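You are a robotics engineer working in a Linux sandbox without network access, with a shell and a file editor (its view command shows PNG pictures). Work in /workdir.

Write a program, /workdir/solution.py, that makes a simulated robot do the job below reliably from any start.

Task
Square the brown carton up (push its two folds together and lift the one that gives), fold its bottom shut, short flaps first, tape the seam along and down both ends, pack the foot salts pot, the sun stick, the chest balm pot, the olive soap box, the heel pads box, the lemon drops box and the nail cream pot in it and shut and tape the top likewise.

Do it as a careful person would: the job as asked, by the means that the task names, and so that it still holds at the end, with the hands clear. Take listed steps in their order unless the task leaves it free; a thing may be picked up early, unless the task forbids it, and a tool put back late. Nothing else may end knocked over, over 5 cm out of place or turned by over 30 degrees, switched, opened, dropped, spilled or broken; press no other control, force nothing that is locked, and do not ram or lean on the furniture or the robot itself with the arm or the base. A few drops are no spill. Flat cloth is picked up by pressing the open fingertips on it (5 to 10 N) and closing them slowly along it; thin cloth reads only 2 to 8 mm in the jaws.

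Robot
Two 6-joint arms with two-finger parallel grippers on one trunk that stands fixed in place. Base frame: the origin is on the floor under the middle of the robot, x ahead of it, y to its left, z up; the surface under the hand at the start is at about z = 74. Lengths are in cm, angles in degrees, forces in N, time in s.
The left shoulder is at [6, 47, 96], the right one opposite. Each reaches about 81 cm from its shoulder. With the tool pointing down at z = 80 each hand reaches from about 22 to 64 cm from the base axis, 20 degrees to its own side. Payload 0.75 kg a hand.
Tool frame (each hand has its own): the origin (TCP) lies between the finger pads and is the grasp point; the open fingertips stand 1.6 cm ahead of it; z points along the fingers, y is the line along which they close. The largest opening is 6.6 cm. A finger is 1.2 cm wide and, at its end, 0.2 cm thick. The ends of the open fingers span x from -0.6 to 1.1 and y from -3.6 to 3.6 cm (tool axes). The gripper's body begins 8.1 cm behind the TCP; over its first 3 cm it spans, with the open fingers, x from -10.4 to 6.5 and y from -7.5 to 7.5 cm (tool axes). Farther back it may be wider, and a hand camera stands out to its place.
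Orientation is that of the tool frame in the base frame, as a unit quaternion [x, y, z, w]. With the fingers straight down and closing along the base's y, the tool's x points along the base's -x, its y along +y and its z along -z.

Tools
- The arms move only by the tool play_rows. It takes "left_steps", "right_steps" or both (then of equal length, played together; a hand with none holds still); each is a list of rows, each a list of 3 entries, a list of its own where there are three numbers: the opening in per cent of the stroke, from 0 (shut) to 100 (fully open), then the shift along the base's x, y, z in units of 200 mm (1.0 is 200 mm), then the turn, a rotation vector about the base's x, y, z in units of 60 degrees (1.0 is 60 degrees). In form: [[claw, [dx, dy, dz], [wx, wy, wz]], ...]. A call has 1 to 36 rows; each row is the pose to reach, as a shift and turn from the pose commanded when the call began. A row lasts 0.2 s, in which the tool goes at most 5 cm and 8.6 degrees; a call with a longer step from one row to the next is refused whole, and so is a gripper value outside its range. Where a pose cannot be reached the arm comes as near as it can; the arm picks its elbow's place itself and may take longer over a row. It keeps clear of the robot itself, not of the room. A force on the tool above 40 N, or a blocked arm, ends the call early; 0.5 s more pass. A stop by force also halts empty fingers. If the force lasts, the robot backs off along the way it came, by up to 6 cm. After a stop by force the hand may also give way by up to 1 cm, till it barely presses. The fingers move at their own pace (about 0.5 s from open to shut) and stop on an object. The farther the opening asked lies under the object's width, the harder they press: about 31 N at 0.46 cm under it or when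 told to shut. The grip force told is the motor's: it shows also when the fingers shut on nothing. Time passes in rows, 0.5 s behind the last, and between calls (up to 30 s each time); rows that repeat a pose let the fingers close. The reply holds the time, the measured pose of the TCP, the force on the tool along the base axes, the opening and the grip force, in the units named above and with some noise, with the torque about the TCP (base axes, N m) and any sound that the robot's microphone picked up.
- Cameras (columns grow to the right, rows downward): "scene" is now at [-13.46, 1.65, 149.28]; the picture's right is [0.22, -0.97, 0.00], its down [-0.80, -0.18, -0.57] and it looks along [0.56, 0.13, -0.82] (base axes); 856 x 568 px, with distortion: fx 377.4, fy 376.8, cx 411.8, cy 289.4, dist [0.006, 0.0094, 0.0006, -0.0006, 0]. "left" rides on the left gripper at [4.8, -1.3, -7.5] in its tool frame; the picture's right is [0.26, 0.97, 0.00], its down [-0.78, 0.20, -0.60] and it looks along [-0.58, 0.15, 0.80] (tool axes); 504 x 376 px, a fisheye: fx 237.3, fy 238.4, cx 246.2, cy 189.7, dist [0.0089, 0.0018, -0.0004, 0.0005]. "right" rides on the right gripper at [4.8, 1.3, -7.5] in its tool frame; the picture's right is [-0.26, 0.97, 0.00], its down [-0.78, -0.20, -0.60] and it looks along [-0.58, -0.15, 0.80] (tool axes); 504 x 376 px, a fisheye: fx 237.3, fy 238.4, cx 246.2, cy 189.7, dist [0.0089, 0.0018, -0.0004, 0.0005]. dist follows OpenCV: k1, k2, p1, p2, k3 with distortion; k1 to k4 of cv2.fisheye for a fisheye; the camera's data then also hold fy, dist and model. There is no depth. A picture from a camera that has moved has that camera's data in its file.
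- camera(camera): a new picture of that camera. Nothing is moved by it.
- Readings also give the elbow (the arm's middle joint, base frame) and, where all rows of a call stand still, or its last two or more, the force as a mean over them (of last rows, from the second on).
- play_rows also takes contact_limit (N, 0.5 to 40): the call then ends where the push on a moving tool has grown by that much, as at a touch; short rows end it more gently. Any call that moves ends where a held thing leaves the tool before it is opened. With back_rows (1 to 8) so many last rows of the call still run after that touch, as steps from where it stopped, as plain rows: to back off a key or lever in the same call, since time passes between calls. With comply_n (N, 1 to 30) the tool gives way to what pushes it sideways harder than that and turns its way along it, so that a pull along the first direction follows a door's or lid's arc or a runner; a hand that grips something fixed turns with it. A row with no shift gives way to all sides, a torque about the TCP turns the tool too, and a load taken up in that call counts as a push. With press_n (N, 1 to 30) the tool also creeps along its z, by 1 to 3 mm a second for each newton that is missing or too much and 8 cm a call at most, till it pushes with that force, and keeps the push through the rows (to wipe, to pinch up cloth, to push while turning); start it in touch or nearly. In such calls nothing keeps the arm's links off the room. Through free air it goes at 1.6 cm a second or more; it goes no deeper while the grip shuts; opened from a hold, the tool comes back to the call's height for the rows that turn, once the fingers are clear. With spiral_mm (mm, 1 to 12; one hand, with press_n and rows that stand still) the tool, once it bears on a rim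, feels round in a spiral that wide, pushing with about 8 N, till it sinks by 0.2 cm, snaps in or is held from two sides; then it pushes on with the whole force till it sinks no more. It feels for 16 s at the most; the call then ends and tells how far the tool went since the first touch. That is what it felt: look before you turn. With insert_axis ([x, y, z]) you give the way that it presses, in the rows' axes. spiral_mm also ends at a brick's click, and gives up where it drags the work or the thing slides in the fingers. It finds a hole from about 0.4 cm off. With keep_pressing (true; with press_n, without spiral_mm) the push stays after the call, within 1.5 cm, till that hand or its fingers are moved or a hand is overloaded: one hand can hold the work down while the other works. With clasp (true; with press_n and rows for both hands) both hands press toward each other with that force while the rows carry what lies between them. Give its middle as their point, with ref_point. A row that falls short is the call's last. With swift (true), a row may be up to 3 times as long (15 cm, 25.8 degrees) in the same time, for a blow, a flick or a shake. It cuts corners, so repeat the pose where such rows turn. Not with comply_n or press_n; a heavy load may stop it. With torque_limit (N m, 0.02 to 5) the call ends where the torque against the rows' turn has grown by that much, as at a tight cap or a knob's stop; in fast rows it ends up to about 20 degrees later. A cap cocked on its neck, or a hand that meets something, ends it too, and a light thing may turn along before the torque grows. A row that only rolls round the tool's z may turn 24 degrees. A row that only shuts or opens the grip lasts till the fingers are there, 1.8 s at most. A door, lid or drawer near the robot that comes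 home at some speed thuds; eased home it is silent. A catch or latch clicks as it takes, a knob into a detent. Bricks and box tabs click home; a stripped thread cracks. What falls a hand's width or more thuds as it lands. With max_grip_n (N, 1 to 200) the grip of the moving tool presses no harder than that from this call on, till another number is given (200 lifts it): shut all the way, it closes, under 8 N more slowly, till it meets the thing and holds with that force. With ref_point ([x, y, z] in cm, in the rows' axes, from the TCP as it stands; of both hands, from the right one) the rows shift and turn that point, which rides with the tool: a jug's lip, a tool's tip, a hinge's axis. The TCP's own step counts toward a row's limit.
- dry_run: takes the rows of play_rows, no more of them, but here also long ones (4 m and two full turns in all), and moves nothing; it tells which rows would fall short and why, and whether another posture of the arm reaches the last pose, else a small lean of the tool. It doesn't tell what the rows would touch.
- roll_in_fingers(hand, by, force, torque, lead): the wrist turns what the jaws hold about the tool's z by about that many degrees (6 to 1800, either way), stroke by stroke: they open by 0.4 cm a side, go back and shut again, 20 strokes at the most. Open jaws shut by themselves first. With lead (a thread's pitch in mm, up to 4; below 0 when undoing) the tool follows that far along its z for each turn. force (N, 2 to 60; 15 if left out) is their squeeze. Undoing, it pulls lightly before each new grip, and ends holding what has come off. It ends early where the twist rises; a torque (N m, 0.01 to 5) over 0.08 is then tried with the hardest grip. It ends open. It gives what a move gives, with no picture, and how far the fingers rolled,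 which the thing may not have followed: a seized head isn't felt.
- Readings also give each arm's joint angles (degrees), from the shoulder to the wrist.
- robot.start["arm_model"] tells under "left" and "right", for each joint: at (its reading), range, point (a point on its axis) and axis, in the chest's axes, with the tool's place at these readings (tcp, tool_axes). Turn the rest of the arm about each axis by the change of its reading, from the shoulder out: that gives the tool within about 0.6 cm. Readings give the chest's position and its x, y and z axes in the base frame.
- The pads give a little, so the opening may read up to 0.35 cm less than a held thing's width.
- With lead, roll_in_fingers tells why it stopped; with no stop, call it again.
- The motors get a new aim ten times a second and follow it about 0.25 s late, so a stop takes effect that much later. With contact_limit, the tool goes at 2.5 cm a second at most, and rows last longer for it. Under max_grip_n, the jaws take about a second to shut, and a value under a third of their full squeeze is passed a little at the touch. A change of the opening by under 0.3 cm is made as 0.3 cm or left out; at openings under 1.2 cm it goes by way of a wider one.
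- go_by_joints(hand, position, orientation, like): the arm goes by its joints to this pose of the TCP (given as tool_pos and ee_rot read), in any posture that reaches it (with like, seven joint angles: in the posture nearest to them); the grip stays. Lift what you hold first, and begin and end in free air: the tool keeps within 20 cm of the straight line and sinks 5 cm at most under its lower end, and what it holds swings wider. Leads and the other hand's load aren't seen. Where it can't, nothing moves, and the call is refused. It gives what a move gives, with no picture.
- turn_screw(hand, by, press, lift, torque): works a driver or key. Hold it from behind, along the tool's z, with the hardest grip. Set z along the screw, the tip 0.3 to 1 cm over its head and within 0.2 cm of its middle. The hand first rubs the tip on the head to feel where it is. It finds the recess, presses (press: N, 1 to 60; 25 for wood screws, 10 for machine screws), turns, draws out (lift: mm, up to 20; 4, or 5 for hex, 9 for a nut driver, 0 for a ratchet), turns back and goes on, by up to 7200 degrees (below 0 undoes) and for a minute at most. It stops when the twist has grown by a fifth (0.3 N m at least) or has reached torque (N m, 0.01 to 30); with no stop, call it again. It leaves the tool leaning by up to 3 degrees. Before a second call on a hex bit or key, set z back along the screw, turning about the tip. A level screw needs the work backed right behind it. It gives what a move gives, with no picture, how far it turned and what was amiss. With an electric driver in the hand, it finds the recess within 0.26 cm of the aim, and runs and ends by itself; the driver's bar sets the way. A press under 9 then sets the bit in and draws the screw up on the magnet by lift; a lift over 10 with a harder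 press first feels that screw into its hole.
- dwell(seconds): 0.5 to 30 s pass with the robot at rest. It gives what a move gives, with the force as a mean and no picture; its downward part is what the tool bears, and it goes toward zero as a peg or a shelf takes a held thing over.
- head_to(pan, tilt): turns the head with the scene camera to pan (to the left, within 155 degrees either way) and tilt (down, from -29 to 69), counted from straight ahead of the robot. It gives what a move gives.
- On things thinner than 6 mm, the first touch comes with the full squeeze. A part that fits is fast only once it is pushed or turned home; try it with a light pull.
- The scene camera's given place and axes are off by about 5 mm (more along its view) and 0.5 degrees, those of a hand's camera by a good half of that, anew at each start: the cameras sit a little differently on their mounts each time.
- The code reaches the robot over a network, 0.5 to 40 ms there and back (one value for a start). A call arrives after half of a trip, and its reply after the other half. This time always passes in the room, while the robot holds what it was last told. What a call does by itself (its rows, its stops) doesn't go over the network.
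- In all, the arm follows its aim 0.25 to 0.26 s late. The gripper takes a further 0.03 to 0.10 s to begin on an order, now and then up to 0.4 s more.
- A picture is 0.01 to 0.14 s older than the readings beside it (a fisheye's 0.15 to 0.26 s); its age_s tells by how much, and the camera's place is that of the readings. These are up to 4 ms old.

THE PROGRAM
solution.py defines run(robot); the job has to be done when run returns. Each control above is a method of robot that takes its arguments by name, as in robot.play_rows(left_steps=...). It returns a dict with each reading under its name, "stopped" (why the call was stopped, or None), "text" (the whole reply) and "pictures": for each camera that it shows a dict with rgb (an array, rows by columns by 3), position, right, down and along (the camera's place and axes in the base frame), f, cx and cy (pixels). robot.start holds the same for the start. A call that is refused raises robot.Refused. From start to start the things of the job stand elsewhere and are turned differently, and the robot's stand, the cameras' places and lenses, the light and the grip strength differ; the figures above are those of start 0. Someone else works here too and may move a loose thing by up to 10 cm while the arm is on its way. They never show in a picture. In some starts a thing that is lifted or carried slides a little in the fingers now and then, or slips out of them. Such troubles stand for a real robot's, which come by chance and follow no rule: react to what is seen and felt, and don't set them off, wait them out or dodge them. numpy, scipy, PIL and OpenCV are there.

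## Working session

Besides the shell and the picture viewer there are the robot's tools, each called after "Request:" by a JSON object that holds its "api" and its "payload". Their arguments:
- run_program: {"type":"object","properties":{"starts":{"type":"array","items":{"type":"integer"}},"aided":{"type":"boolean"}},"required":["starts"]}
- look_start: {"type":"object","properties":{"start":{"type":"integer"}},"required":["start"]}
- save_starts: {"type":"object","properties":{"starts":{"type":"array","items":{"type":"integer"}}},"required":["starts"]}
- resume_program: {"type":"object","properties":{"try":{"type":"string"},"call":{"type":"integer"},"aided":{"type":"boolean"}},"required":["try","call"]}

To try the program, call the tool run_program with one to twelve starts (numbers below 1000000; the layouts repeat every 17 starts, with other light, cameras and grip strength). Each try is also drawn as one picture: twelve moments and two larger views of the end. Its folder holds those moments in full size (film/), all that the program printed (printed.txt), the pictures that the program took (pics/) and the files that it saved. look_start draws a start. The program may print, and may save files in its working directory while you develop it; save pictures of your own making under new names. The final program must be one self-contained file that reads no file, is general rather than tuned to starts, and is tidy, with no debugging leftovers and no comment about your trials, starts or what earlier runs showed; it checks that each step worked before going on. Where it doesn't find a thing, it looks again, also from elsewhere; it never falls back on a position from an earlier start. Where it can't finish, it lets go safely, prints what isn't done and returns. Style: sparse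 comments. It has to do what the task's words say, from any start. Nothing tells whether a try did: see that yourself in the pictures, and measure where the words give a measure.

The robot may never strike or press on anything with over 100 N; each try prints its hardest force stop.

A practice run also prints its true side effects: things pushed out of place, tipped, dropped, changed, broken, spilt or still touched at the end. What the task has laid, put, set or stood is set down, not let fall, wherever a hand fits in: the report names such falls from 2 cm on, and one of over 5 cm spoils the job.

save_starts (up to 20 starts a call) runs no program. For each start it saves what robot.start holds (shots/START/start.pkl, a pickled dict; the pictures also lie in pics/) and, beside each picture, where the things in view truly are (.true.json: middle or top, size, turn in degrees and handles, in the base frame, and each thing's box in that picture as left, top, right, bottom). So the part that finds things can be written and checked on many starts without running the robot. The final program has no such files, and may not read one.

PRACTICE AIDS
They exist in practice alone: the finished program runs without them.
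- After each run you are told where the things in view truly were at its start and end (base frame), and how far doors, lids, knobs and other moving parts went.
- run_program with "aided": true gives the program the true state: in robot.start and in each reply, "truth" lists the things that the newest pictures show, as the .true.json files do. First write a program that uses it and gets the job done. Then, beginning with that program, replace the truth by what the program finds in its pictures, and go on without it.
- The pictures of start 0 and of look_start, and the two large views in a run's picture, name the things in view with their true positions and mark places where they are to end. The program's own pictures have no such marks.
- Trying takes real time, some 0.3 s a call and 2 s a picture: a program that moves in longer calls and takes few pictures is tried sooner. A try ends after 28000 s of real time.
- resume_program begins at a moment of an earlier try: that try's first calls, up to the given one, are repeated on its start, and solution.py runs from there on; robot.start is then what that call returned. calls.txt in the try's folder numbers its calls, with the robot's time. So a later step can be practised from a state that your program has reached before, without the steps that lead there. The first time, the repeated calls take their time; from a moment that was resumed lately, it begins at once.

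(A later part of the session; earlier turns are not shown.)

```bash
cd /workdir && cat src/a_geom.py src/b_space.py src/c_arm.py
```

```text
"""Squares up, folds, tapes, packs and seals a carton with two soft arms. Units: cm, degrees, N."""
import functools
import itertools
import math
from collections import namedtuple

import cv2
import numpy as np
from scipy.optimize import least_squares
from scipy.spatial.distance import cdist
from scipy.spatial.transform import Rotation

SIDE = {'left': 1, 'right': -1}
X, Y, Z = np.eye(3)
Pose = namedtuple('Pose', 'p R grip push', defaults=(None, None))


class Failed(Exception):
    pass


# ---------------------------------------------------------------- geometry

def vec(*a):
    return np.array(a, float)


def unit(v):
    return np.asarray(v, float) / np.linalg.norm(v)


def sin(a):
    return np.sin(np.radians(a))


def cos(a):
    return np.cos(np.radians(a))


def atan(y, x):
    return np.degrees(np.arctan2(y, x))


def wrap(a, period=360):
    return (a + period / 2) % period - period / 2


def turn(rotvec):
    return Rotation.from_rotvec(np.radians(rotvec)).as_matrix()


def turn_of(R):
    return np.degrees(Rotation.from_matrix(R).as_rotvec())


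def rx(a):
    c, s = math.cos(math.radians(a)), math.sin(math.radians(a))
    return np.array([[1, 0, 0], [0, c, -s], [0, s, c]])


def ry(a):
    c, s = math.cos(math.radians(a)), math.sin(math.radians(a))
    return np.array([[c, 0, s], [0, 1, 0], [-s, 0, c]])


def rz(a):
    c, s = math.cos(math.radians(a)), math.sin(math.radians(a))
    return np.array([[c, -s, 0], [s, c, 0], [0, 0, 1]])


def frame(z, y):
    z = unit(z)
    y = unit(y - z * (y @ z))
    return np.column_stack([np.cross(y, z), y, z])


DOWN = frame(-Z, Y)
TIP = 1.6


def tip_at(point, R, grip=None, push=None):
    return Pose(np.asarray(point, float) - TIP * R[:, 2], R, grip, push)


def shifted(pose, by):
    return pose._replace(p=pose.p + by)




# ---------------------------------------------------------------- clearance

TABLE, BOARD = 74.0, 74.9
Block = namedtuple('Block', 'centre axes half')
CUBE = np.array(list(itertools.product((-1, 1), repeat=3)))
PALM = np.array([(x, y, -9.6, 1.5) for x in (-1, 1) for y in np.linspace(-5.8, 5.8, 6)] +
                [(3, 0, -9.6, 1.6), (5.1, 0, -8.4, 1.9), (-5, 0, -13.5, 1.6), (-8.4, 0, -12, 2.5), (-10, 0, -13.3, 2.5),
                 (0, 0, -13, 3.2), (0, 0, -16.5, 3.4), (0, 0, -20, 3.8)])
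FINGERS = np.array([(x * (.5 + .13 * d), y * (.1 + .2 * d), TIP - d, .1 + .2 * d)
                    for d in (.1, 1, 2, 3.2, 4.6, 6.4) for y in (1, -1) for x in (1, -1)])


def between_corners(low, high):
    return Block((vec(*low) + high) / 2, np.eye(3), (vec(*high) - low) / 2)


def furniture(middle):
    """Table, platform, the arms' feet and the booth's walls, for a booth round that y."""
    return [between_corners(*corners) for corners in (
        ((-50, -99, 0), (120, 99, TABLE)), ((-50, -99, 0), (18.8, 99, 83.3)),
        ((0, 40, 0), (13, 54, 99)), ((0, -54, 0), (13, -40, 99)),
        ((-50, middle + 62.5, 0), (120, 150, 200)), ((-50, -150, 0), (120, middle - 62.5, 200)))]


def hand_balls(pose, grip, fingers=True):
    """The hand as balls, each a row of its middle and radius."""
    balls = np.vstack([PALM, FINGERS + np.outer(np.sign(FINGERS[:, 1]), (0, grip / 2, 0, 0))]) if fingers else PALM
    return carried(balls, pose)


def carried(balls, pose):
    return np.column_stack([pose.p + balls[:, :3] @ pose.R.T, balls[:, 3]])


def padded(balls):
    """All but the fingers keep some more distance."""
    return balls + np.outer(balls[:, 3] > 1.45, (0, 0, 0, .7))


def gap(balls, blocks):
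    if not blocks:
        return np.inf
    centre, axes, half = map(np.array, zip(*blocks))
    d = np.abs((balls[:, :3] - centre[:, None]) @ axes) - half[:, None]
    return (np.sqrt((np.maximum(d, 0) ** 2).sum(2)) + np.minimum(d.max(2), 0) - balls[:, 3]).min()


def gap_between(a, b):
    return (cdist(a[:, :3], b[:, :3]) - a[:, 3:] - b[:, 3]).min()


def route(free, a, b):
    """Joint postures from a to b between which the arm is free, or None."""
    def clear(u, v):
        n = math.ceil(np.abs(v - u).max() / 2.5) + 1
        return all(free(u + (v - u) * i / n) for i in sorted(range(1, n), key=lambda i: -(i & -i)))

    def length(*way):
        return np.linalg.norm(np.diff([a, *way, b], axis=0) * (2, 2, 2, 1, 1, .5), axis=1).sum()

    if clear(a, b):
        return [b]
    rng = np.random.default_rng(0)
    spread = rng.uniform(6, 35, (500, 1)) * (1, 1, 1, 1.3, 1.3, 1.5)
    vias = a + (b - a) * rng.uniform(-.1, 1.1, (500, 1)).clip(0, 1) + rng.normal(0, spread)
    from_a, to_b = [], []
    for via in sorted(filter(free, vias), key=length):
        first, second = clear(a, via), clear(via, b)
        if first and second:
            return [via, b]
        from_a += [via] * first
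        to_b += [via] * second
        if min(len(from_a), len(to_b)) > 15:
            break
    for u, v in sorted(itertools.product(from_a[:20], to_b[:20]), key=lambda pair: length(*pair)):
        if clear(u, v):
            return [u, v, b]
    return None


# ---------------------------------------------------------------- cameras

UNSEEN = .4


def lens(side):
    """A hand camera's place and axes (right, down, along) in the tool frame."""
    k = SIDE[side]
    return vec(4.8, -1.3 * k, -7.5), upright(np.column_stack([(.26 * k, .97, 0), (-.78, .2 * k, -.6), (-.58, .15 * k, .8)]))


def upright(axes):
    u, _, v = np.linalg.svd(axes)
    return u @ v


def disc(radius):
    return cv2.getStructuringElement(cv2.MORPH_ELLIPSE, (2 * radius + 1,) * 2)


class View:
    def __init__(self, picture, wood=None):
        self.rgb, self.wood, self.hues = picture['rgb'], wood, {}
        self.p = vec(*picture['position'])
        self.R = upright(np.column_stack([picture[k] for k in ('right', 'down', 'along')]))
        self.focal = vec(picture['f'], picture['fy'])
        self.middle = vec(picture['cx'], picture['cy'])
        self.dist = vec(*picture['dist'])
        self.fisheye = picture['model'] == 'fisheye'
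        level = np.log(cv2.GaussianBlur(self.rgb.astype(np.float32), (0, 0), .7) + 12)
        red, green, blue = np.moveaxis(level, -1, 0)
        self.tone = np.dstack([level.mean(2), 2 * (red - green), 1.5 * (green - blue)])
        dark = self.rgb.max(2) < .36 * np.percentile(self.rgb.max(2), 90)
        self.clear = 1 - cv2.dilate(cv2.morphologyEx(dark.astype(np.uint8), cv2.MORPH_OPEN, disc(5)), disc(3))

    def slopes(self):
        dx, dy = (cv2.Sobel(self.tone, cv2.CV_32F, *order, scale=1 / 8) * self.clear[..., None] for order in ((1, 0), (0, 1)))
        return np.dstack([(dx * dx).sum(2), (dx * dy).sum(2), (dy * dy).sum(2)])

    def shares(self):
        return hue_maps(self, self.wood)

    def hue(self, names):
        """How far each pixel has one of these hues; where something else is in front, that is left open."""
        if names not in self.hues:
            share = sum(self.shares[name] for name in names) + UNSEEN * sum(self.shares[name] for name in GAUDY - set(names))
            self.hues[names] = np.where(self.clear, share, np.float32(UNSEEN))
        return self.hues[names]

    def hide(self, *blocks):
        for block in blocks:
            corners = block.centre + (CUBE * block.half) @ block.axes.T
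            if ((corners - self.p) @ self.R[:, 2] > 1).all():
                cv2.fillConvexPoly(self.clear, cv2.convexHull(self.project(corners).astype(np.int32)), 0)

    def nudged(self, error):
        return self.p + error[:3], turn(error[3:]) @ self.R

    def project(self, points, eye=None):
        p, R = eye or (self.p, self.R)
        x, y, z = np.moveaxis((np.asarray(points, float) - p) @ R, -1, 0)
        k = self.dist
        if self.fisheye:
            r = np.hypot(x, y) + 1e-9
            t = np.arctan2(r, z)
            s = t * (1 + t ** 2 * (k[0] + t ** 2 * (k[1] + t ** 2 * (k[2] + t ** 2 * k[3])))) / r
            u, v = x * s, y * s
        else:
            x, y = x / np.maximum(z, 1e-3), y / np.maximum(z, 1e-3)
            r2 = np.minimum(x * x + y * y, 4)
            s = 1 + r2 * (k[0] + r2 * (k[1] + r2 * k[4]))
            u = x * s + 2 * k[2] * x * y + k[3] * (r2 + 2 * x * x)
            v = y * s + k[2] * (r2 + 2 * y * y) + 2 * k[3] * x * y
        return np.stack([u, v], -1) * self.focal + self.middle

    def rays(self, pixels):
        K = np.array([[self.focal[0], 0, self.middle[0]], [0, self.focal[1], self.middle[1]], [0, 0, 1]])
        undo = cv2.fisheye.undistortPoints if self.fisheye else cv2.undistortPoints
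        flat = undo(np.asarray(pixels, float).reshape(-1, 1, 2), K, self.dist)[:, 0]
        return np.column_stack([flat, np.ones(len(flat))]) @ self.R.T

    def on_level(self, pixels, z):
        d = self.rays(pixels)
        return self.p + d * ((z - self.p[2]) / d[:, 2:])


# ---------------------------------------------------------------- arms

LOW = vec(-175, -104, 14, -175, -105, -175)
HIGH = vec(175, 70, 178, 175, 126, 175)
FRICTION = vec(.13, .66, .38, .15, .18, .2)
STIFFNESS = np.radians(vec(80, 220, 220, 55, 125, 9))
STROKE = 6.59
SPEED, SPIN = 3.5, 7.5
STRAIGHT_WRIST = 9


def forward(side, q):
    """Tool position, tool axes and the six joints' axes and places."""
    k = -SIDE[side]
    R0 = rz(k * q[0])
    R1 = R0 @ ry(q[1])
    R2 = R1 @ ry(q[2])
    R3 = R2 @ rz(k * q[3])
    R5 = R3 @ ry(q[4]) @ rz(k * q[5])
    shoulder = vec(6, -47 * k, 96)
    elbow = shoulder + R1 @ (5.955, 0, 30)
    wrist = elbow + 30 * R2[:, 2]
    axes = np.array([k * Z, R0[:, 1], R0[:, 1], k * R2[:, 2], R3[:, 1], k * R5[:, 2]])
    return wrist + 20 * R5[:, 2], R5, axes, np.array([shoulder, shoulder, elbow, wrist, wrist, wrist])


def inverse(side, p, R):
    """The joint angles that reach a pose, with the wrist bent either way."""
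    w = p - 20 * R[:, 2] - vec(6, 47 * SIDE[side], 96)
    upper, fore = 30.585, 30.0
    c = (w @ w - upper ** 2 - fore ** 2) / (2 * upper * fore)
    if c > 1:
        return []
    bend = math.degrees(math.acos(max(-1, c)))
    q0 = atan(w[1], w[0])
    q1 = atan(math.hypot(w[0], w[1]), w[2]) - atan(fore * sin(bend), upper + fore * cos(bend)) - 11.22
    q2 = bend + 11.22
    M = (rz(q0) @ ry(q1 + q2)).T @ R
    q3, q4, q5 = atan(M[1, 2], M[0, 2]), atan(math.hypot(M[0, 2], M[1, 2]), M[2, 2]), atan(M[2, 1], -M[2, 0])
    k = -SIDE[side]
    return [vec(k * q0, q1, q2, k * q3 + flip, sign * q4, k * q5 + flip) for sign, flip in ((1, 0), (-1, 180))]


def room(q):
    return min((q - LOW).min(), (HIGH - q).min())


def between(a, b, t):
    push = None
    if a.push is not None or b.push is not None:
        f0, f1 = (np.zeros(3) if e.push is None else e.push[0] for e in (a, b))
        push = f0 + (f1 - f0) * t, (b.push or a.push)[1]
    return Pose(a.p + (b.p - a.p) * t, turn(turn_of(b.R @ a.R.T) * t) @ a.R, b.grip, push)


def pushing(pose):
    return 0 if pose.push is None else np.linalg.norm(pose.push[0])


def steps_between(a, b, speed=SPEED, spin=SPIN):
    return max(1, math.ceil(max(np.linalg.norm(b.p - a.p) / speed, np.linalg.norm(turn_of(b.R @ a.R.T)) / spin) - 1e-6))


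def filled(way):
    return [between(a, b, t) for a, b in zip(way, way[1:]) for t in np.linspace(0, 1, steps_between(a, b) + 1)[1:]]


class Arm:
    """One arm. Poses are true ones; commands lead them by the sag, friction and push that the soft joints need."""

    def __init__(self, side, reading):
        self.side, self.sign = side, SIDE[side]
        self.offset, self.mount, self.bias = np.zeros((3, 6))
        self.empty()
        self.read(reading)
        self.grip = self.opening
        self.restart()

    def empty(self):
        self.load, self.span, self.holds = None, 0, np.zeros((0, 4))

    def read(self, reading):
        self.joints = np.delete(vec(*reading[self.side + '_joint angles']), 2)
        self.opening = reading[self.side + '_opening']

    def restart(self):
        self.sent = Pose(*forward(self.side, self.joints - self.sag(self.joints))[:2])
        self.q, self.aim, self.slip, self.adrift = self.joints, self.pose, np.zeros(6), True

    def pose_at(self, q):
        return Pose(*forward(self.side, q + self.offset)[:2])

    @property
    def pose(self):
        return self.pose_at(self.joints)

    @property
    def tip(self):
        return self.pose.p + TIP * self.pose.R[:, 2]

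    def postures(self, pose, least=0):
        return [q for q in (wrap(q - self.offset) for q in inverse(self.side, pose.p, pose.R)) if room(q) > least]

    def posture(self, pose, near, least=0):
        return min(self.postures(pose, least), key=lambda q: np.abs(q - near).max(), default=None)

    def follow(self, q, way):
        """The postures along poses that come after q, and how far they stay from the joints' ends and from a flip."""
        postures, least = [q], room(q)
        for pose in filled([self.pose_at(q), *way]):
            following = self.posture(pose, q, -180)
            if following is None or following[4] * q[4] < 0:
                return postures, -99
            least, q = min(least, room(following), 45 - np.abs(following - q).max()), following
            postures.append(q)
        return postures, least

    def balls(self, q, grip=None):
        p, R, _, places = forward(self.side, q + self.offset)
        forearm = np.column_stack([places[2] + np.outer(np.arange(7) / 7, places[3] - places[2]), [5.3] + [3.8] * 6])
        pose = Pose(p, R)
        return np.vstack([hand_balls(pose, max(self.span, self.grip if grip is None else grip)), forearm, carried(self.holds, pose)])

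    def eye(self, view, joints, errors=None):
        """Where the hand's camera truly was for a view."""
        offset, mount = (self.offset, self.mount) if errors is None else (errors[:6], errors[6:])
        (p0, R0), (p, R) = forward(self.side, joints)[:2], forward(self.side, joints + offset)[:2]
        return p + R @ (R0.T @ (view.p - p0) + mount[:3]), R @ turn(mount[3:]) @ R0.T @ view.R

    def give(self, q, force, point):
        """How far the joints yield to a force on a point of the tool."""
        p, R, axes, places = forward(self.side, q + self.offset)
        return np.cross(axes, p + R @ point - places) @ force / 100 / STIFFNESS

    def sag(self, q):
        sag = self.bias + vec(0, .026 * (q[1] - 8), .25, 0, 0, 0)
        return sag if self.load is None else sag + self.give(q, -self.load[0] * Z, self.load[1])

    def command(self, pose):
        q = self.posture(pose, self.q, -3)
        self.slip = np.clip(self.slip + (q - self.q) / .25, -1, 1)
        self.q, self.aim = q, pose
        if pose.grip is not None:
            self.grip = pose.grip
        lead = FRICTION * self.slip - self.sag(q)
        if pose.push is not None:
            lead += self.give(q, *pose.push)
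        return Pose(*forward(self.side, q + lead)[:2], self.grip)

    def learn(self):
        """In free air: takes the error that is left into the bias, and returns it in cm."""
        error = self.joints - self.q
        if np.abs(error).max() < 6:
            self.bias = self.bias + error
            self.slip = np.where(np.abs(error) > .15, -np.sign(error), self.slip)
        return np.linalg.norm(self.pose.p - self.aim.p)


class Body:
    def __init__(self, robot):
        self.robot = robot
        self.arms = {side: Arm(side, robot.start) for side in SIDE}
        self.left, self.right = self.arms['left'], self.arms['right']
        self.head = np.zeros(6)
        self.furniture = furniture(0)
        self.things, self.wood = {}, {}
        self.sounds = []

    def other(self, arm):
        return self.right if arm is self.left else self.left

    def obstacles(self, *but):
        return self.furniture + [block for name, block in self.things.items() if name not in but]

    def take(self, reply):
        cut_short = bool(reply['stopped']) or any('out of reach' in key for key in reply)
        for arm in self.arms.values():
            arm.read(reply)
            if cut_short:
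                arm.restart()
        self.sounds += str(reply.get('heard') or '').replace(',', ' ').split()
        return not cut_short

    def go(self, speed=SPEED, spin=SPIN, hold=0, options=None, **ways):
        """Moves straight through poses, given for left, right or both. Ways of equal length keep step."""
        ways = {s: [self.arms[s].aim] + ([w] if isinstance(w, Pose) else list(w)) for s, w in ways.items()}
        counts = {s: [max(steps_between(a, b, speed, spin), math.ceil((pushing(b) - pushing(a)) / 3))
                      for a, b in zip(w, w[1:])] for s, w in ways.items()}
        if len({len(w) for w in ways.values()}) == 1:
            counts = dict.fromkeys(ways, np.max(list(counts.values()), 0))
        poses = {s: [between(a, b, (i + 1) / n) if i + 1 < n else b for a, b, n in zip(w, w[1:], counts[s]) for i in range(n)]
                 for s, w in ways.items()}
        for s, way in poses.items():
            for pose in way:
                if not self.arms[s].postures(pose, -3):
                    raise Failed(f'the {s} arm does not reach {pose.p.round()}')
        last = {s: self.arms[s].sent for s in ways}
        rows = []
        for i in range(max(map(len, poses.values())) + hold):
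            now = {s: self.arms[s].command(w[min(i, len(w) - 1)]) for s, w in poses.items()}
            n = max(steps_between(last[s], now[s], 4.9, 8.4) for s in now)
            rows += [{s: between(last[s], now[s], (j + 1) / n) for s in now} for j in range(n)]
            last = now
        return all(self.play(rows[i:i + 36], options or {}) for i in range(0, len(rows), 36))

    def move(self, arm, way, **how):
        return self.go(**{arm.side: way}, **how)

    def play(self, rows, options):
        steps = {}
        for side in rows[0]:
            sent = self.arms[side].sent
            steps[side + '_steps'] = [[float(np.clip(100 * r[side].grip / STROKE, 0, 100)),
                                       ((r[side].p - sent.p) / 20).tolist(),
                                       (turn_of(r[side].R @ sent.R.T) / 60).tolist()] for r in rows]
        reply = self.robot.play_rows(**steps, **options)
        for side, row in rows[-1].items():
            self.arms[side].sent = row
        return self.take(reply)

    def settle(self, *arms, within=.2):
        for _ in range(2):
            off = [arm for arm in arms if arm.learn() > within]
            if not off:
                break
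            self.go(**{arm.side: arm.aim for arm in off})

    def hop(self, arm, q):
        """A short move by the joints: it crosses the straight wrist, and makes the commanded pose known again."""
        p, R = forward(arm.side, q)[:2]
        try:
            done = self.take(self.robot.go_by_joints(hand=arm.side, position=p.tolist(), like=np.insert(q, 2, 0).tolist(),
                                                     orientation=Rotation.from_matrix(R).as_quat().tolist()))
        except self.robot.Refused:
            return False
        if done:
            arm.sent, arm.q, arm.aim, arm.bias, arm.adrift = Pose(p, R), q, arm.pose_at(q), np.zeros(6), False
        return done

    def best_posture(self, arm, pose, ahead=()):
        """The posture at a pose that suits the poses ahead, with its worth."""
        walls = self.furniture[-4:]
        options = [(-99, None)]
        for q in arm.postures(pose):
            postures, least = arm.follow(q, ahead)
            if least > 0 and min(gap(arm.balls(posture), walls) for posture in postures[::2]) > .5:
                options.append((min(least, 15) - np.abs(q - arm.q).max() / 40, q))
        return max(options, key=lambda option: option[0])

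    def travel(self, arm, pose, ahead=()):
        """Goes to a pose round everything that is known."""
        goal = self.best_posture(arm, pose, ahead)[1]
        if goal is None:
            raise Failed(f'the {arm.side} arm does not reach {pose.p.round()}')
        blocks, other = self.obstacles(), self.other(arm).balls(self.other(arm).q)
        grip = arm.grip if pose.grip is None else pose.grip
        if np.abs(goal - arm.q).max() < .5 and grip == arm.grip:
            return

        def clearance(q):
            balls = arm.balls(q, grip)
            return min(gap(balls, blocks), gap_between(balls, other) - 1)

        ends = [(q, clearance(q) - .3) for q in (arm.q, goal)]

        def free(q):
            most, pace = (10, 3) if abs(q[4]) < STRAIGHT_WRIST else (3, 15)
            need = min(most, *(least + np.abs(q - end).max() / pace for end, least in ends))
            return room(q) > min(2, room(arm.q), room(goal)) - .1 and clearance(q) > need

        stops = route(free, arm.q, goal)
        if stops is None:
            raise Failed(f'the {arm.side} arm finds no way to {pose.p.round()}')
        way = [a + (b - a) * t for a, b in zip([arm.q] + stops, stops)
               for t in np.linspace(0, 1, math.ceil(np.abs(b - a).max() / 1.5) + 1)[1:]] or [goal]
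        if np.abs(goal - arm.q).max() > 30:
            arm.bias = np.zeros(6)
        if not self.along(arm, way, grip):
            raise Failed(f'the {arm.side} arm was stopped on its way')
        if arm.adrift:
            self.hop(arm, goal)
        self.move(arm, pose)

    def along(self, arm, way, grip):
        poses, last = [], arm.q
        for q, following in zip(way, way[1:] + [None]):
            if following is not None and abs(q[4]) < STRAIGHT_WRIST:
                continue
            pose = arm.pose_at(q)._replace(grip=grip)
            if q[4] * last[4] < 0 or np.abs(q - last).max() > 14:
                if (poses and not self.move(arm, poses)) or not self.hop(arm, q):
                    return False
                poses, last = [], q
            elif following is None or abs(following[4]) < STRAIGHT_WRIST or np.abs(following - last).max() > 12 or \
                    steps_between(arm.pose_at(last), arm.pose_at(following), 4.4, 8) > 1:
                poses, last = poses + [pose], q
        return not poses or self.move(arm, poses, speed=4.5, spin=8.1)

    def look(self, arm=None):
        camera = arm.side if arm else 'scene'
        view = View(self.robot.camera(camera=camera)['pictures'][camera], self.wood.get(camera))
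        view.p, view.R = arm.eye(view, arm.joints) if arm else view.nudged(self.head)
        return view
```

```bash
cd /workdir && cat src/f_shell.py src/g_bench.py src/h_goods.py
```

```text
# ---------------------------------------------------------------- the carton's shape, and finding it in pictures

WIDE, LONG, FLAP = 7.7, 11.2, 7.65
FAR, LEFT, NEAR, RIGHT = range(4)
HINGES, INSET = vec(5.09, 4.68, 5.09, 4.68), vec(.2, .5, .2, .5)
PLATFORM = vec((18.8, -99, 83.3), (18.8, 99, 83.3), (-50, 99, 83.3), (-50, -99, 83.3))


def hidden(points, eye, panels):
    """Which points lie behind any of these rectangles."""
    corner, u, v = panels[:, 0], panels[:, 1] - panels[:, 0], panels[:, 3] - panels[:, 0]
    normal, rays = np.cross(u, v), points - eye
    t = ((corner - eye) * normal).sum(1) / (rays @ normal.T + 1e-9)
    hit = eye + t[..., None] * rays[:, None] - corner
    inside = [np.abs((hit * side).sum(2) / (side * side).sum(1) - .5) < .5 for side in (u, v)]
    return (inside[0] & inside[1] & (t > 0) & ((1 - t) * np.linalg.norm(rays, axis=1)[:, None] > .7)).any(1)


class Carton:
    """x runs across the seam, y along it, z out of the end that is worked on. Flaps count inward from upright."""

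    def __init__(self, stance, x, y, yaw, skew=0, flaps=(0, 0, 0, 0)):
        self.stance, self.numbers = stance, vec(x, y, yaw, skew, *flaps)
        self.place, self.yaw, self.skew, self.flaps = self.numbers[:2], yaw, skew, self.numbers[4:]
        self.R = rz(yaw) @ ry(-90 * (stance == 'lying'))
        self.centre = vec(x, y, BOARD + {'lying': .2 + WIDE * cos(skew), 'bottom up': 12.75, 'upright': 5.25}[stance])
        self.top = self.centre + HINGES[LEFT] * self.R[:, 2]

    def at(self, pose):
        """The true pose for one that is given from the middle between the short flaps' hinges."""
        return Pose(self.top + self.R @ pose.p, self.R @ pose.R, pose.grip, pose.push and (self.R @ pose.push[0], pose.push[1]))

    def panels(self):
        """The corners of the four flaps, the four walls and, while they are open, the other end's flaps."""
        start = vec((1, -1), (1, 1), (-1, 1), (-1, -1)) @ vec((WIDE * cos(self.skew), -WIDE * sin(self.skew), 0), (0, LONG, 0))
        end = np.roll(start, -1, 0)
        along = (end - start) / np.linalg.norm(end - start, axis=1)[:, None]
        up = np.outer(HINGES, Z)
        a, b = start + along * INSET[:, None], end - along * INSET[:, None]
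        out = FLAP * (np.outer(cos(self.flaps), Z) + sin(self.flaps)[:, None] * np.cross(Z, along))
        panels = [(a + up, b + up, b + up + out, a + up + out), (start - up, end - up, end + up, start + up)]
        if self.stance != 'upright':
            panels.append((a - up, b - up, b - up - FLAP * Z, a - up - FLAP * Z))
        return self.centre + np.concatenate([np.stack(corners, 1) for corners in panels]) @ self.R.T

    def block(self):
        corners = (self.panels.reshape(-1, 3) - self.centre) @ self.R
        low, high = corners.min(0) - .2, corners.max(0) + .2
        return Block(self.centre + self.R @ (low + high) / 2, self.R, (high - low) / 2)

    def blocks(self):
        blocks = []
        for a, b, c, d in self.panels:
            blocks.append(Block((a + c) / 2, frame(d - a, b - a), vec(.2, math.dist(a, b) / 2, math.dist(a, d) / 2)))
        return blocks

    def sketch(self, view, flaps=range(4)):
        """Its edges as a view shows them, with those of these flaps only."""
        blend, panel, kind = outline(len(self.panels))
        points = np.einsum('npc,ncx->npx', blend, self.panels[panel])
        shown = ~hidden(points[:, 1], view.p, np.vstack([self.panels, [PLATFORM]])) & ((panel > 3) | np.isin(panel, flaps))
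        return sketch(view, Edges(points, kind), shown)

    def changed(self, by):
        x, y, yaw, skew, *flaps = self.numbers + by
        return Carton(self.stance, x, y, yaw, skew, flaps)

    def with_flaps(self, flaps):
        return Carton(self.stance, *self.numbers[:4], flaps)

    def likeness(self, view, flap):
        """How well a view bears out this flap: an edge at its tip, and none across its face."""
        a, b, c, d = self.panels[flap]
        tip = edges([(d, c, EITHER, 5)])
        face = a + np.linspace(.12, .88, 5)[:, None, None] * (b - a) + np.linspace(.12, .9, 14)[:, None] * (d - a)
        shown = ~hidden(np.vstack([tip.points[:, 1], face.reshape(-1, 3)]), view.p, self.panels)
        pixels = view.project(face)
        seen = shown[5:].reshape(5, -1) * sample(view.clear, pixels)
        steps = (np.linalg.norm(np.diff(sample(view.tone, pixels), axis=1), axis=2) * seen[:, 1:] * seen[:, :-1]).max(1)
        facing = min(1, 4 * abs(unit(np.cross(b - a, d - a)) @ unit(view.p - c)))
        edge = responses(sketch(view, tip, shown[:5]), 2)[1] @ np.exp(-np.arange(-2, 2.1, .5) ** 2 / 2) / 3.5
        return (edge - .15 * shown[:5] - facing * steps ** 2 / (steps ** 2 + .02)).sum()

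    def fitted(self, views, spread, flaps=range(4), reach=24):
        """The carton near this one that suits the views best, and the share of its edges that they show."""
        free = np.flatnonzero(spread)

        def model(x):
            carton = self.changed(x @ np.eye(8)[free])
            return [carton.sketch(view, flaps) for view in views]

        x, score = search(model, np.zeros(len(free)), vec(*spread)[free], reach)
        return self.changed(x @ np.eye(8)[free]), score.sum()

    def with_flaps_found(self, views):
        carton = self
        for flap in (NEAR, LEFT, RIGHT, FAR, NEAR):
            options = [carton.changed((angle - carton.flaps[flap]) * np.eye(8)[4 + flap]) for angle in range(int(min(self.flaps[flap], 0)) - 16, 101, 2)]
            scores = [sum(option.likeness(view, flap) for view in views) - abs(option.flaps[flap] - self.flaps[flap]) / 60 for option in options]
            carton = options[int(np.argmax(scores))]
        return carton

    def found(self, views, within=1):
        """The carton as the views show it, if it is not far from this guess."""
        lying = self.stance == 'lying'
        spread = (2.5, 2.5, 6, 12 if lying else 4 * (self.stance != 'upright'), 0, 0, 0, 0)
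        starts = [(0, 0, 0)] + [np.multiply(way, (5, 5, 14)) * within for way in itertools.product((-1, 0, 1), repeat=3)
                                if 0 < np.abs(way).sum() <= within]
        fits = [self.changed((*start, 0, 0, 0, 0, 0)).fitted(views, spread, range(4 * lying)) for start in starts]
        carton = max(fits, key=lambda fit: fit[1])[0]
        if not lying:
            carton = carton.with_flaps_found(views)
        return carton.fitted(views, (.6, .6, 2, spread[3] / 2) + (4 * (not lying),) * 4, reach=6)


@functools.cache
def outline(count):
    """The pieces of the edges of so many panels: how each is blended from its panel's corners, the panel, the kind."""
    corner, lines, panel = np.eye(4), [], []
    for i in range(count):
        across = 4 if i % 2 else 6
        sides = ((0, 1, across), (1, 2, 3), (2, 3, across)) if i // 4 == 1 else ((1, 2, 2), (2, 3, across), (3, 0, 2))
        lines += [(corner[a], corner[b], EITHER, n) for a, b, n in sides]
        panel += [i] * sum(n for _, _, n in sides)
    blend, kind = edges(lines)
    return blend, np.array(panel), kind


# ---------------------------------------------------------------- the bench and what stands on it

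class Bench:
    """Knows where things are, and looks for them."""

    def __init__(self, robot):
        self.body = Body(robot)
        self.left, self.right = self.body.left, self.body.right
        self.items = goods()
        self.board = self.flat = self.gun = self.carton = None

    def park(self, *arms):
        for arm in arms:
            self.body.travel(arm, Pose(vec(31, 41 * arm.sign, 108), DOWN, STROKE))

    def get_ready(self):
        body = self.body
        body.things = {'bench': between_corners((0, -70, 0), (110, 70, 86)), 'sheet': between_corners((64, -70, 0), (110, 70, 104))}
        body.take(body.robot.head_to(pan=0, tilt=50))
        self.park(self.left, self.right)
        scene = body.look()
        board, flat = find_bench(scene)
        body.furniture = furniture(board[1])
        shots = {side: [] for side in SIDE}
        for arm in (self.left, self.right):
            for q in SURVEY:
                body.travel(arm, arm.pose_at(vec(*q)))
                shots[arm.side].append((body.look(arm), arm.joints))
            self.park(arm)
        self.board, self.flat = fit_errors(body, scene, shots, board, flat)
        for arm in (self.left, self.right):
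            for view, joints in shots[arm.side]:
                view.p, view.R = arm.eye(view, joints)
            body.wood[arm.side] = wood_tone([view for view, _ in shots[arm.side]], self.board)
        scene.p, scene.R = scene.nudged(body.head)
        body.wood['scene'] = wood_tone([scene], self.board)
        body.furniture.insert(0, Block(vec(*self.board[:2], TABLE), rz(self.board[2]), vec(17, 47, BOARD - TABLE)))
        body.things = {'sheet': find_sheet(scene), 'carton': Block(vec(*self.flat[:2], BOARD), rz(self.flat[2]), vec(12.8, 18.6, 1.4))}
        self.note_gun(find_gun([scene], self.board + (2, -39, 0)))

    def note_gun(self, gun):
        if gun is None:
            raise Failed('the tape gun is not to be seen')
        self.gun = gun
        self.body.things.update(gun_blocks(gun))

    def floor(self, points):
        """The height of what bears a thing under each point."""
        sheet = self.body.things['sheet']
        on_board = (np.abs((points[..., :2] - self.board[:2]) @ rz(self.board[2])[:2, :2]) < (17, 47)).all(-1)
        depth, across, _ = np.moveaxis((points - sheet.centre) @ sheet.axes, -1, 0)
        slope = np.where(np.abs(across) < sheet.half[1], points[..., 2] - (depth + sheet.half[0]) / sheet.axes[2, 0], 0)
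        return np.maximum(np.where(on_board, BOARD, TABLE), slope)

    def look(self, arm=None):
        view = self.body.look(arm)
        view.hide(*(block for name, block in self.body.things.items() if name in GUN_PARTS))
        return view

    def peek(self, arm, point, views=(), distance=15):
        """A hand's view of a point, from another side than these views."""
        blocks, options = self.body.obstacles(), []
        for heading, tilt, far in itertools.product(range(-150, 151, 30), (10, 30, 50, 70), (0, 8)):
            R = rz(heading) @ ry(-tilt) @ DOWN
            pose = Pose(point - (distance + far) * R[:, 2], R, STROKE)
            alike = sum(max(0, unit(point - view.p) @ unit(point - pose.p - R @ (4.8, 0, -7.5)) - .6) for view in views)
            options += [(400 * alike + 5 * far + tilt / 3 + np.abs(q - arm.q).max() / 3, q) for q in arm.postures(pose, 8)]
        for _, q in sorted(options, key=lambda option: option[0]):
            if gap(arm.balls(q), blocks) > 3:
                self.body.travel(arm, arm.pose_at(q)._replace(grip=STROKE))
                return self.look(arm)
        raise Failed(f'the {arm.side} hand gets no view of {point.round()}')

    def arm_for(self, point):
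        return self.left if point[1] > 0 else self.right

    def note(self, item):
        self.body.things[item.name] = item.block()

    def places_of(self, item, view):
        """Where a view may show an item, the likeliest first."""
        found = [(item.fit([view], self.floor, place), item.centre, item.axes) for place in item.likely_places(view, self.floor)]
        found.sort(key=lambda entry: -entry[0])
        return [entry for i, entry in enumerate(found)
                if entry[0] > .5 and all(np.linalg.norm(entry[1] - earlier[1]) > 3 for earlier in found[:i])]

    def take_stock(self):
        scene = self.look()
        for item in sorted(self.items, key=lambda item: item.mark not in GAUDY):
            for _, item.centre, item.axes in self.places_of(item, scene)[:1]:
                item.views = [scene]
                self.note(item)

    def outlooks(self):
        """Views of the whole bench: the head's, then the hands'."""
        self.park(self.left, self.right)
        yield self.look()
        for arm in (self.left, self.right):
            for x, y in ((58, 14), (55, 34), (36, 36), (30, 10)):
                yield self.peek(arm, vec(x, self.board[1] + y * arm.sign, 77), distance=22)
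            self.park(arm)

    def inspect(self, item, view):
        """Takes a close look where a view has shown an item; says whether it is there."""
        place, views = item.centre, [view]
        arm = self.arm_for(place)
        self.note(item)
        self.park(self.body.other(arm))
        for _ in range(2):
            views.append(self.peek(arm, place, views))
            score = item.fit(views, self.floor, place)
            if item.tilt < 1 and score > 1:
                break
        self.note(item)
        there = score > .7 and item.shows_in(views[-1])
        item.views = views if there else []
        return there

    def find(self, item):
        if item.views and self.inspect(item, item.views[0]):
            return
        for view in self.outlooks():
            for _, item.centre, item.axes in self.places_of(item, view):
                if self.inspect(item, view):
                    return
        self.body.things.pop(item.name, None)
        raise Failed(f'the {item.name} is not to be found')


# ---------------------------------------------------------------- moving the goods

Move = namedtuple('Move', 'worth arm hold put rise')
GENTLE, FIRM = {'max_grip_n': 12}, {'max_grip_n': 200}


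def held_at(item, hold):
    return hold._replace(p=item.centre + item.axes @ hold.p, R=item.axes @ hold.R)


def pick_way(pick):
    z = pick.R[:, 2]
    return [shifted(pick, -8 * z), pick, shifted(pick, 5 * unit(2 * Z - z))]


class Porter(Bench):
    def leeway(self, arm, way, blocks, least=.2):
        """The room that the arm has along a way, in cm; its joints' room counts too."""
        for q in sorted(arm.postures(way[1], 3), key=room, reverse=True):
            if gap(padded(arm.balls(q, way[1].grip)), blocks) < least:
                break
            (before, a), (after, b) = arm.follow(q, way[:1]), arm.follow(q, way[2:])
            if min(a, b) > 3:
                return min(a / 6, b / 6, gap(padded(np.vstack([arm.balls(p, way[1].grip) for p in before + after])), blocks))
        return -1

    def picks(self, item, arm, wanted=lambda pitch: True):
        """The best way to take an item at each pitch and depth, with its worth."""
        blocks, found = self.body.obstacles(item.name), []
        for pitch, worth, holds in item.holds():
            options = []
            for hold in holds if wanted(pitch) else ():
                pick = held_at(item, hold)
                if pick.R[2, 2] < -.05 and abs(pick.R[2, 1]) < .6:
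                    leeway = self.leeway(arm, pick_way(pick), blocks)
                    if leeway > .2:
                        options.append((worth + min(leeway, 1.5) + min(hold.grip - item.width(hold.R), 2.5) / 2 - 2 * abs(pick.R[2, 1])
                                        - np.abs(arm.posture(pick, arm.q) - arm.q).max() / 600, pitch, hold))
            found += sorted(options, key=lambda option: -option[0])[:1]
        return sorted(found, key=lambda option: -option[0])

    def put_at(self, item, hold, R, place, floor):
        """The tool's pose that sets an item down there, with the tool turned so."""
        axes = R @ hold.R.T
        centre = vec(*place, floor + np.abs(axes[2]) @ item.size / 2)
        return Pose(centre + axes @ hold.p, R, min(STROKE, item.width(hold.R) + 1.8))

    def is_stored(self, item):
        x, y, _ = item.centre
        return item.tilt < 1 and abs(y - self.board[1]) > 39 and math.hypot(x - 6, abs(y) - 47) < 52

    def free_places(self, item, arm, xs, ys, radius):
        others = [block for name, block in self.body.things.items() if name != item.name]
        places = [rz(self.board[2])[:2, :2] @ (x, y * arm.sign) + self.board[:2] for y in ys for x in xs]
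        return [place for place in places if 25 < place[0] < 54 and gap(vec((*place, 77, radius)), others) > 0]

    def plan_storing(self, item):
        """Stands the item on either end if it can; else lays it down where it is easy to take anew."""
        moves = []
        for arm in (self.left, self.right):
            if item.centre[1] * arm.sign < -12:
                continue
            blocks = self.body.obstacles(item.name)
            store = self.free_places(item, arm, range(13, -17, -2), (42, 51.5), 5)
            spare = self.free_places(item, arm, (6, 9, 3, 12, 0), (26, 29, 32, 23, 36, 40, 52), 5)
            for worth, pitch, hold in self.picks(item, arm):
                for quarter, cost, places in ((0, 0, store), (180, .3, store), (90, 4, spare), (-90, 4, spare)):
                    lean = wrap(pitch - quarter)
                    cost += .5 * (arm is self.right)
                    if abs(lean) > 75 or any(move.worth > worth - cost for move in moves):
                        continue
                    for place, heading in itertools.product(places, (0, 180, 90, -90, 45, -45, 135, -135)):
                        put = self.put_at(item, hold, rz(heading) @ ry(lean) @ DOWN, place, self.floor(vec(*place, 0)))
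                        if self.leeway(arm, [shifted(put, 7 * Z), put], blocks, .5) > .5:
                            moves.append(Move(worth - cost, arm, hold, put, 7))
                            break
        return max(moves, key=lambda move: move.worth, default=None)

    def carrying(self, arm):
        return len(arm.holds) > 0 and arm.opening > arm.span - .7

    def take(self, item, move):
        body, arm, hold = self.body, move.arm, move.hold
        planned = held_at(item, hold)
        body.travel(arm, pick_way(planned)[0], pick_way(planned)[1:])
        body.settle(arm)
        view = self.look(arm)
        if not item.track(view, self.floor):
            raise Failed(f'the {item.name} is not where it was')
        above, pick, lifted = pick_way(held_at(item, hold))
        if not (body.move(arm, [between(above, pick, .4), pick], speed=1.5, hold=1, options=GENTLE) and
                body.move(arm, pick._replace(grip=0))):
            raise Failed(f'the hand met something at the {item.name}')
        if abs(arm.opening - item.width(hold.R)) > .8:
            raise Failed(f'the hand missed the {item.name}')
        del body.things[item.name]
        arm.span, arm.holds = arm.opening, carried(item.balls(), Pose(-hold.p @ hold.R, hold.R.T))
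        body.move(arm, lifted._replace(grip=0), speed=2)

    def set_down(self, item, move):
        body, arm, put = self.body, move.arm, move.put
        above, near, down = (shifted(put, up * Z)._replace(grip=0) for up in (move.rise, 1.2, -.1))
        for again in (True, True, False):
            try:
                if not self.carrying(arm):
                    raise Failed(f'the {item.name} slipped')
                body.travel(arm, above, [down])
                body.settle(arm)
                if not body.move(arm, near, speed=2):
                    raise Failed(f'the {item.name} was stopped on its way down')
                break
            except Failed:
                if not again or not self.carrying(arm):
                    raise
        body.move(arm, down, speed=.5, hold=1)
        body.move(arm, arm.aim._replace(grip=put.grip))
        arm.empty()
        item.axes = put.R @ move.hold.R.T
        item.centre, item.views = put.p - item.axes @ move.hold.p, []
        self.note(item)
        body.move(arm, [shifted(put, 2 * Z), shifted(put, move.rise * Z)], speed=2)

    def let_go(self, arm):
        """Backs off after a mishap. What is still held is lowered till it stands."""
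        body = self.body
        if self.carrying(arm):
            drop = min(gap(carried(arm.holds, arm.pose), body.furniture[:2]), 30)
            body.move(arm, shifted(arm.pose, -drop * Z), speed=.5, options={'contact_limit': 8})
        body.move(arm, arm.aim._replace(grip=STROKE, push=None))
        arm.empty()
        for back in pick_way(arm.aim)[::-2]:
            if arm.follow(arm.q, [back])[1] > 0 and body.move(arm, back, speed=2):
                break

    def store(self, item):
        for _ in range(5):
            move = None
            try:
                self.find(item)
                if self.is_stored(item):
                    return True
                move = self.plan_storing(item)
                if move is None:
                    return False
                self.park(self.body.other(move.arm))
                self.take(item, move)
                self.set_down(item, move)
                if self.is_stored(item):
                    return True
            except Failed as trouble:
                print(f'Once more: {trouble}.')
                item.views = []
                if move:
                    self.let_go(move.arm)
        return False

    def clear_bench(self):
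        """Stands all the goods out of the carton's way."""
        self.take_stock()
        left = sorted(self.items, key=lambda item: -item.centre[0] if item.views else 0)
        for check in (True, False, False):
            left = [item for item in left if not self.store(item)]
            self.park(self.left, self.right)
            if check:
                scene = self.look()
                left += [item for item in self.items if item not in left and not item.shows_in(scene)]
        if left:
            raise Failed(f'the {left[0].name} could not be cleared out of the way')
```

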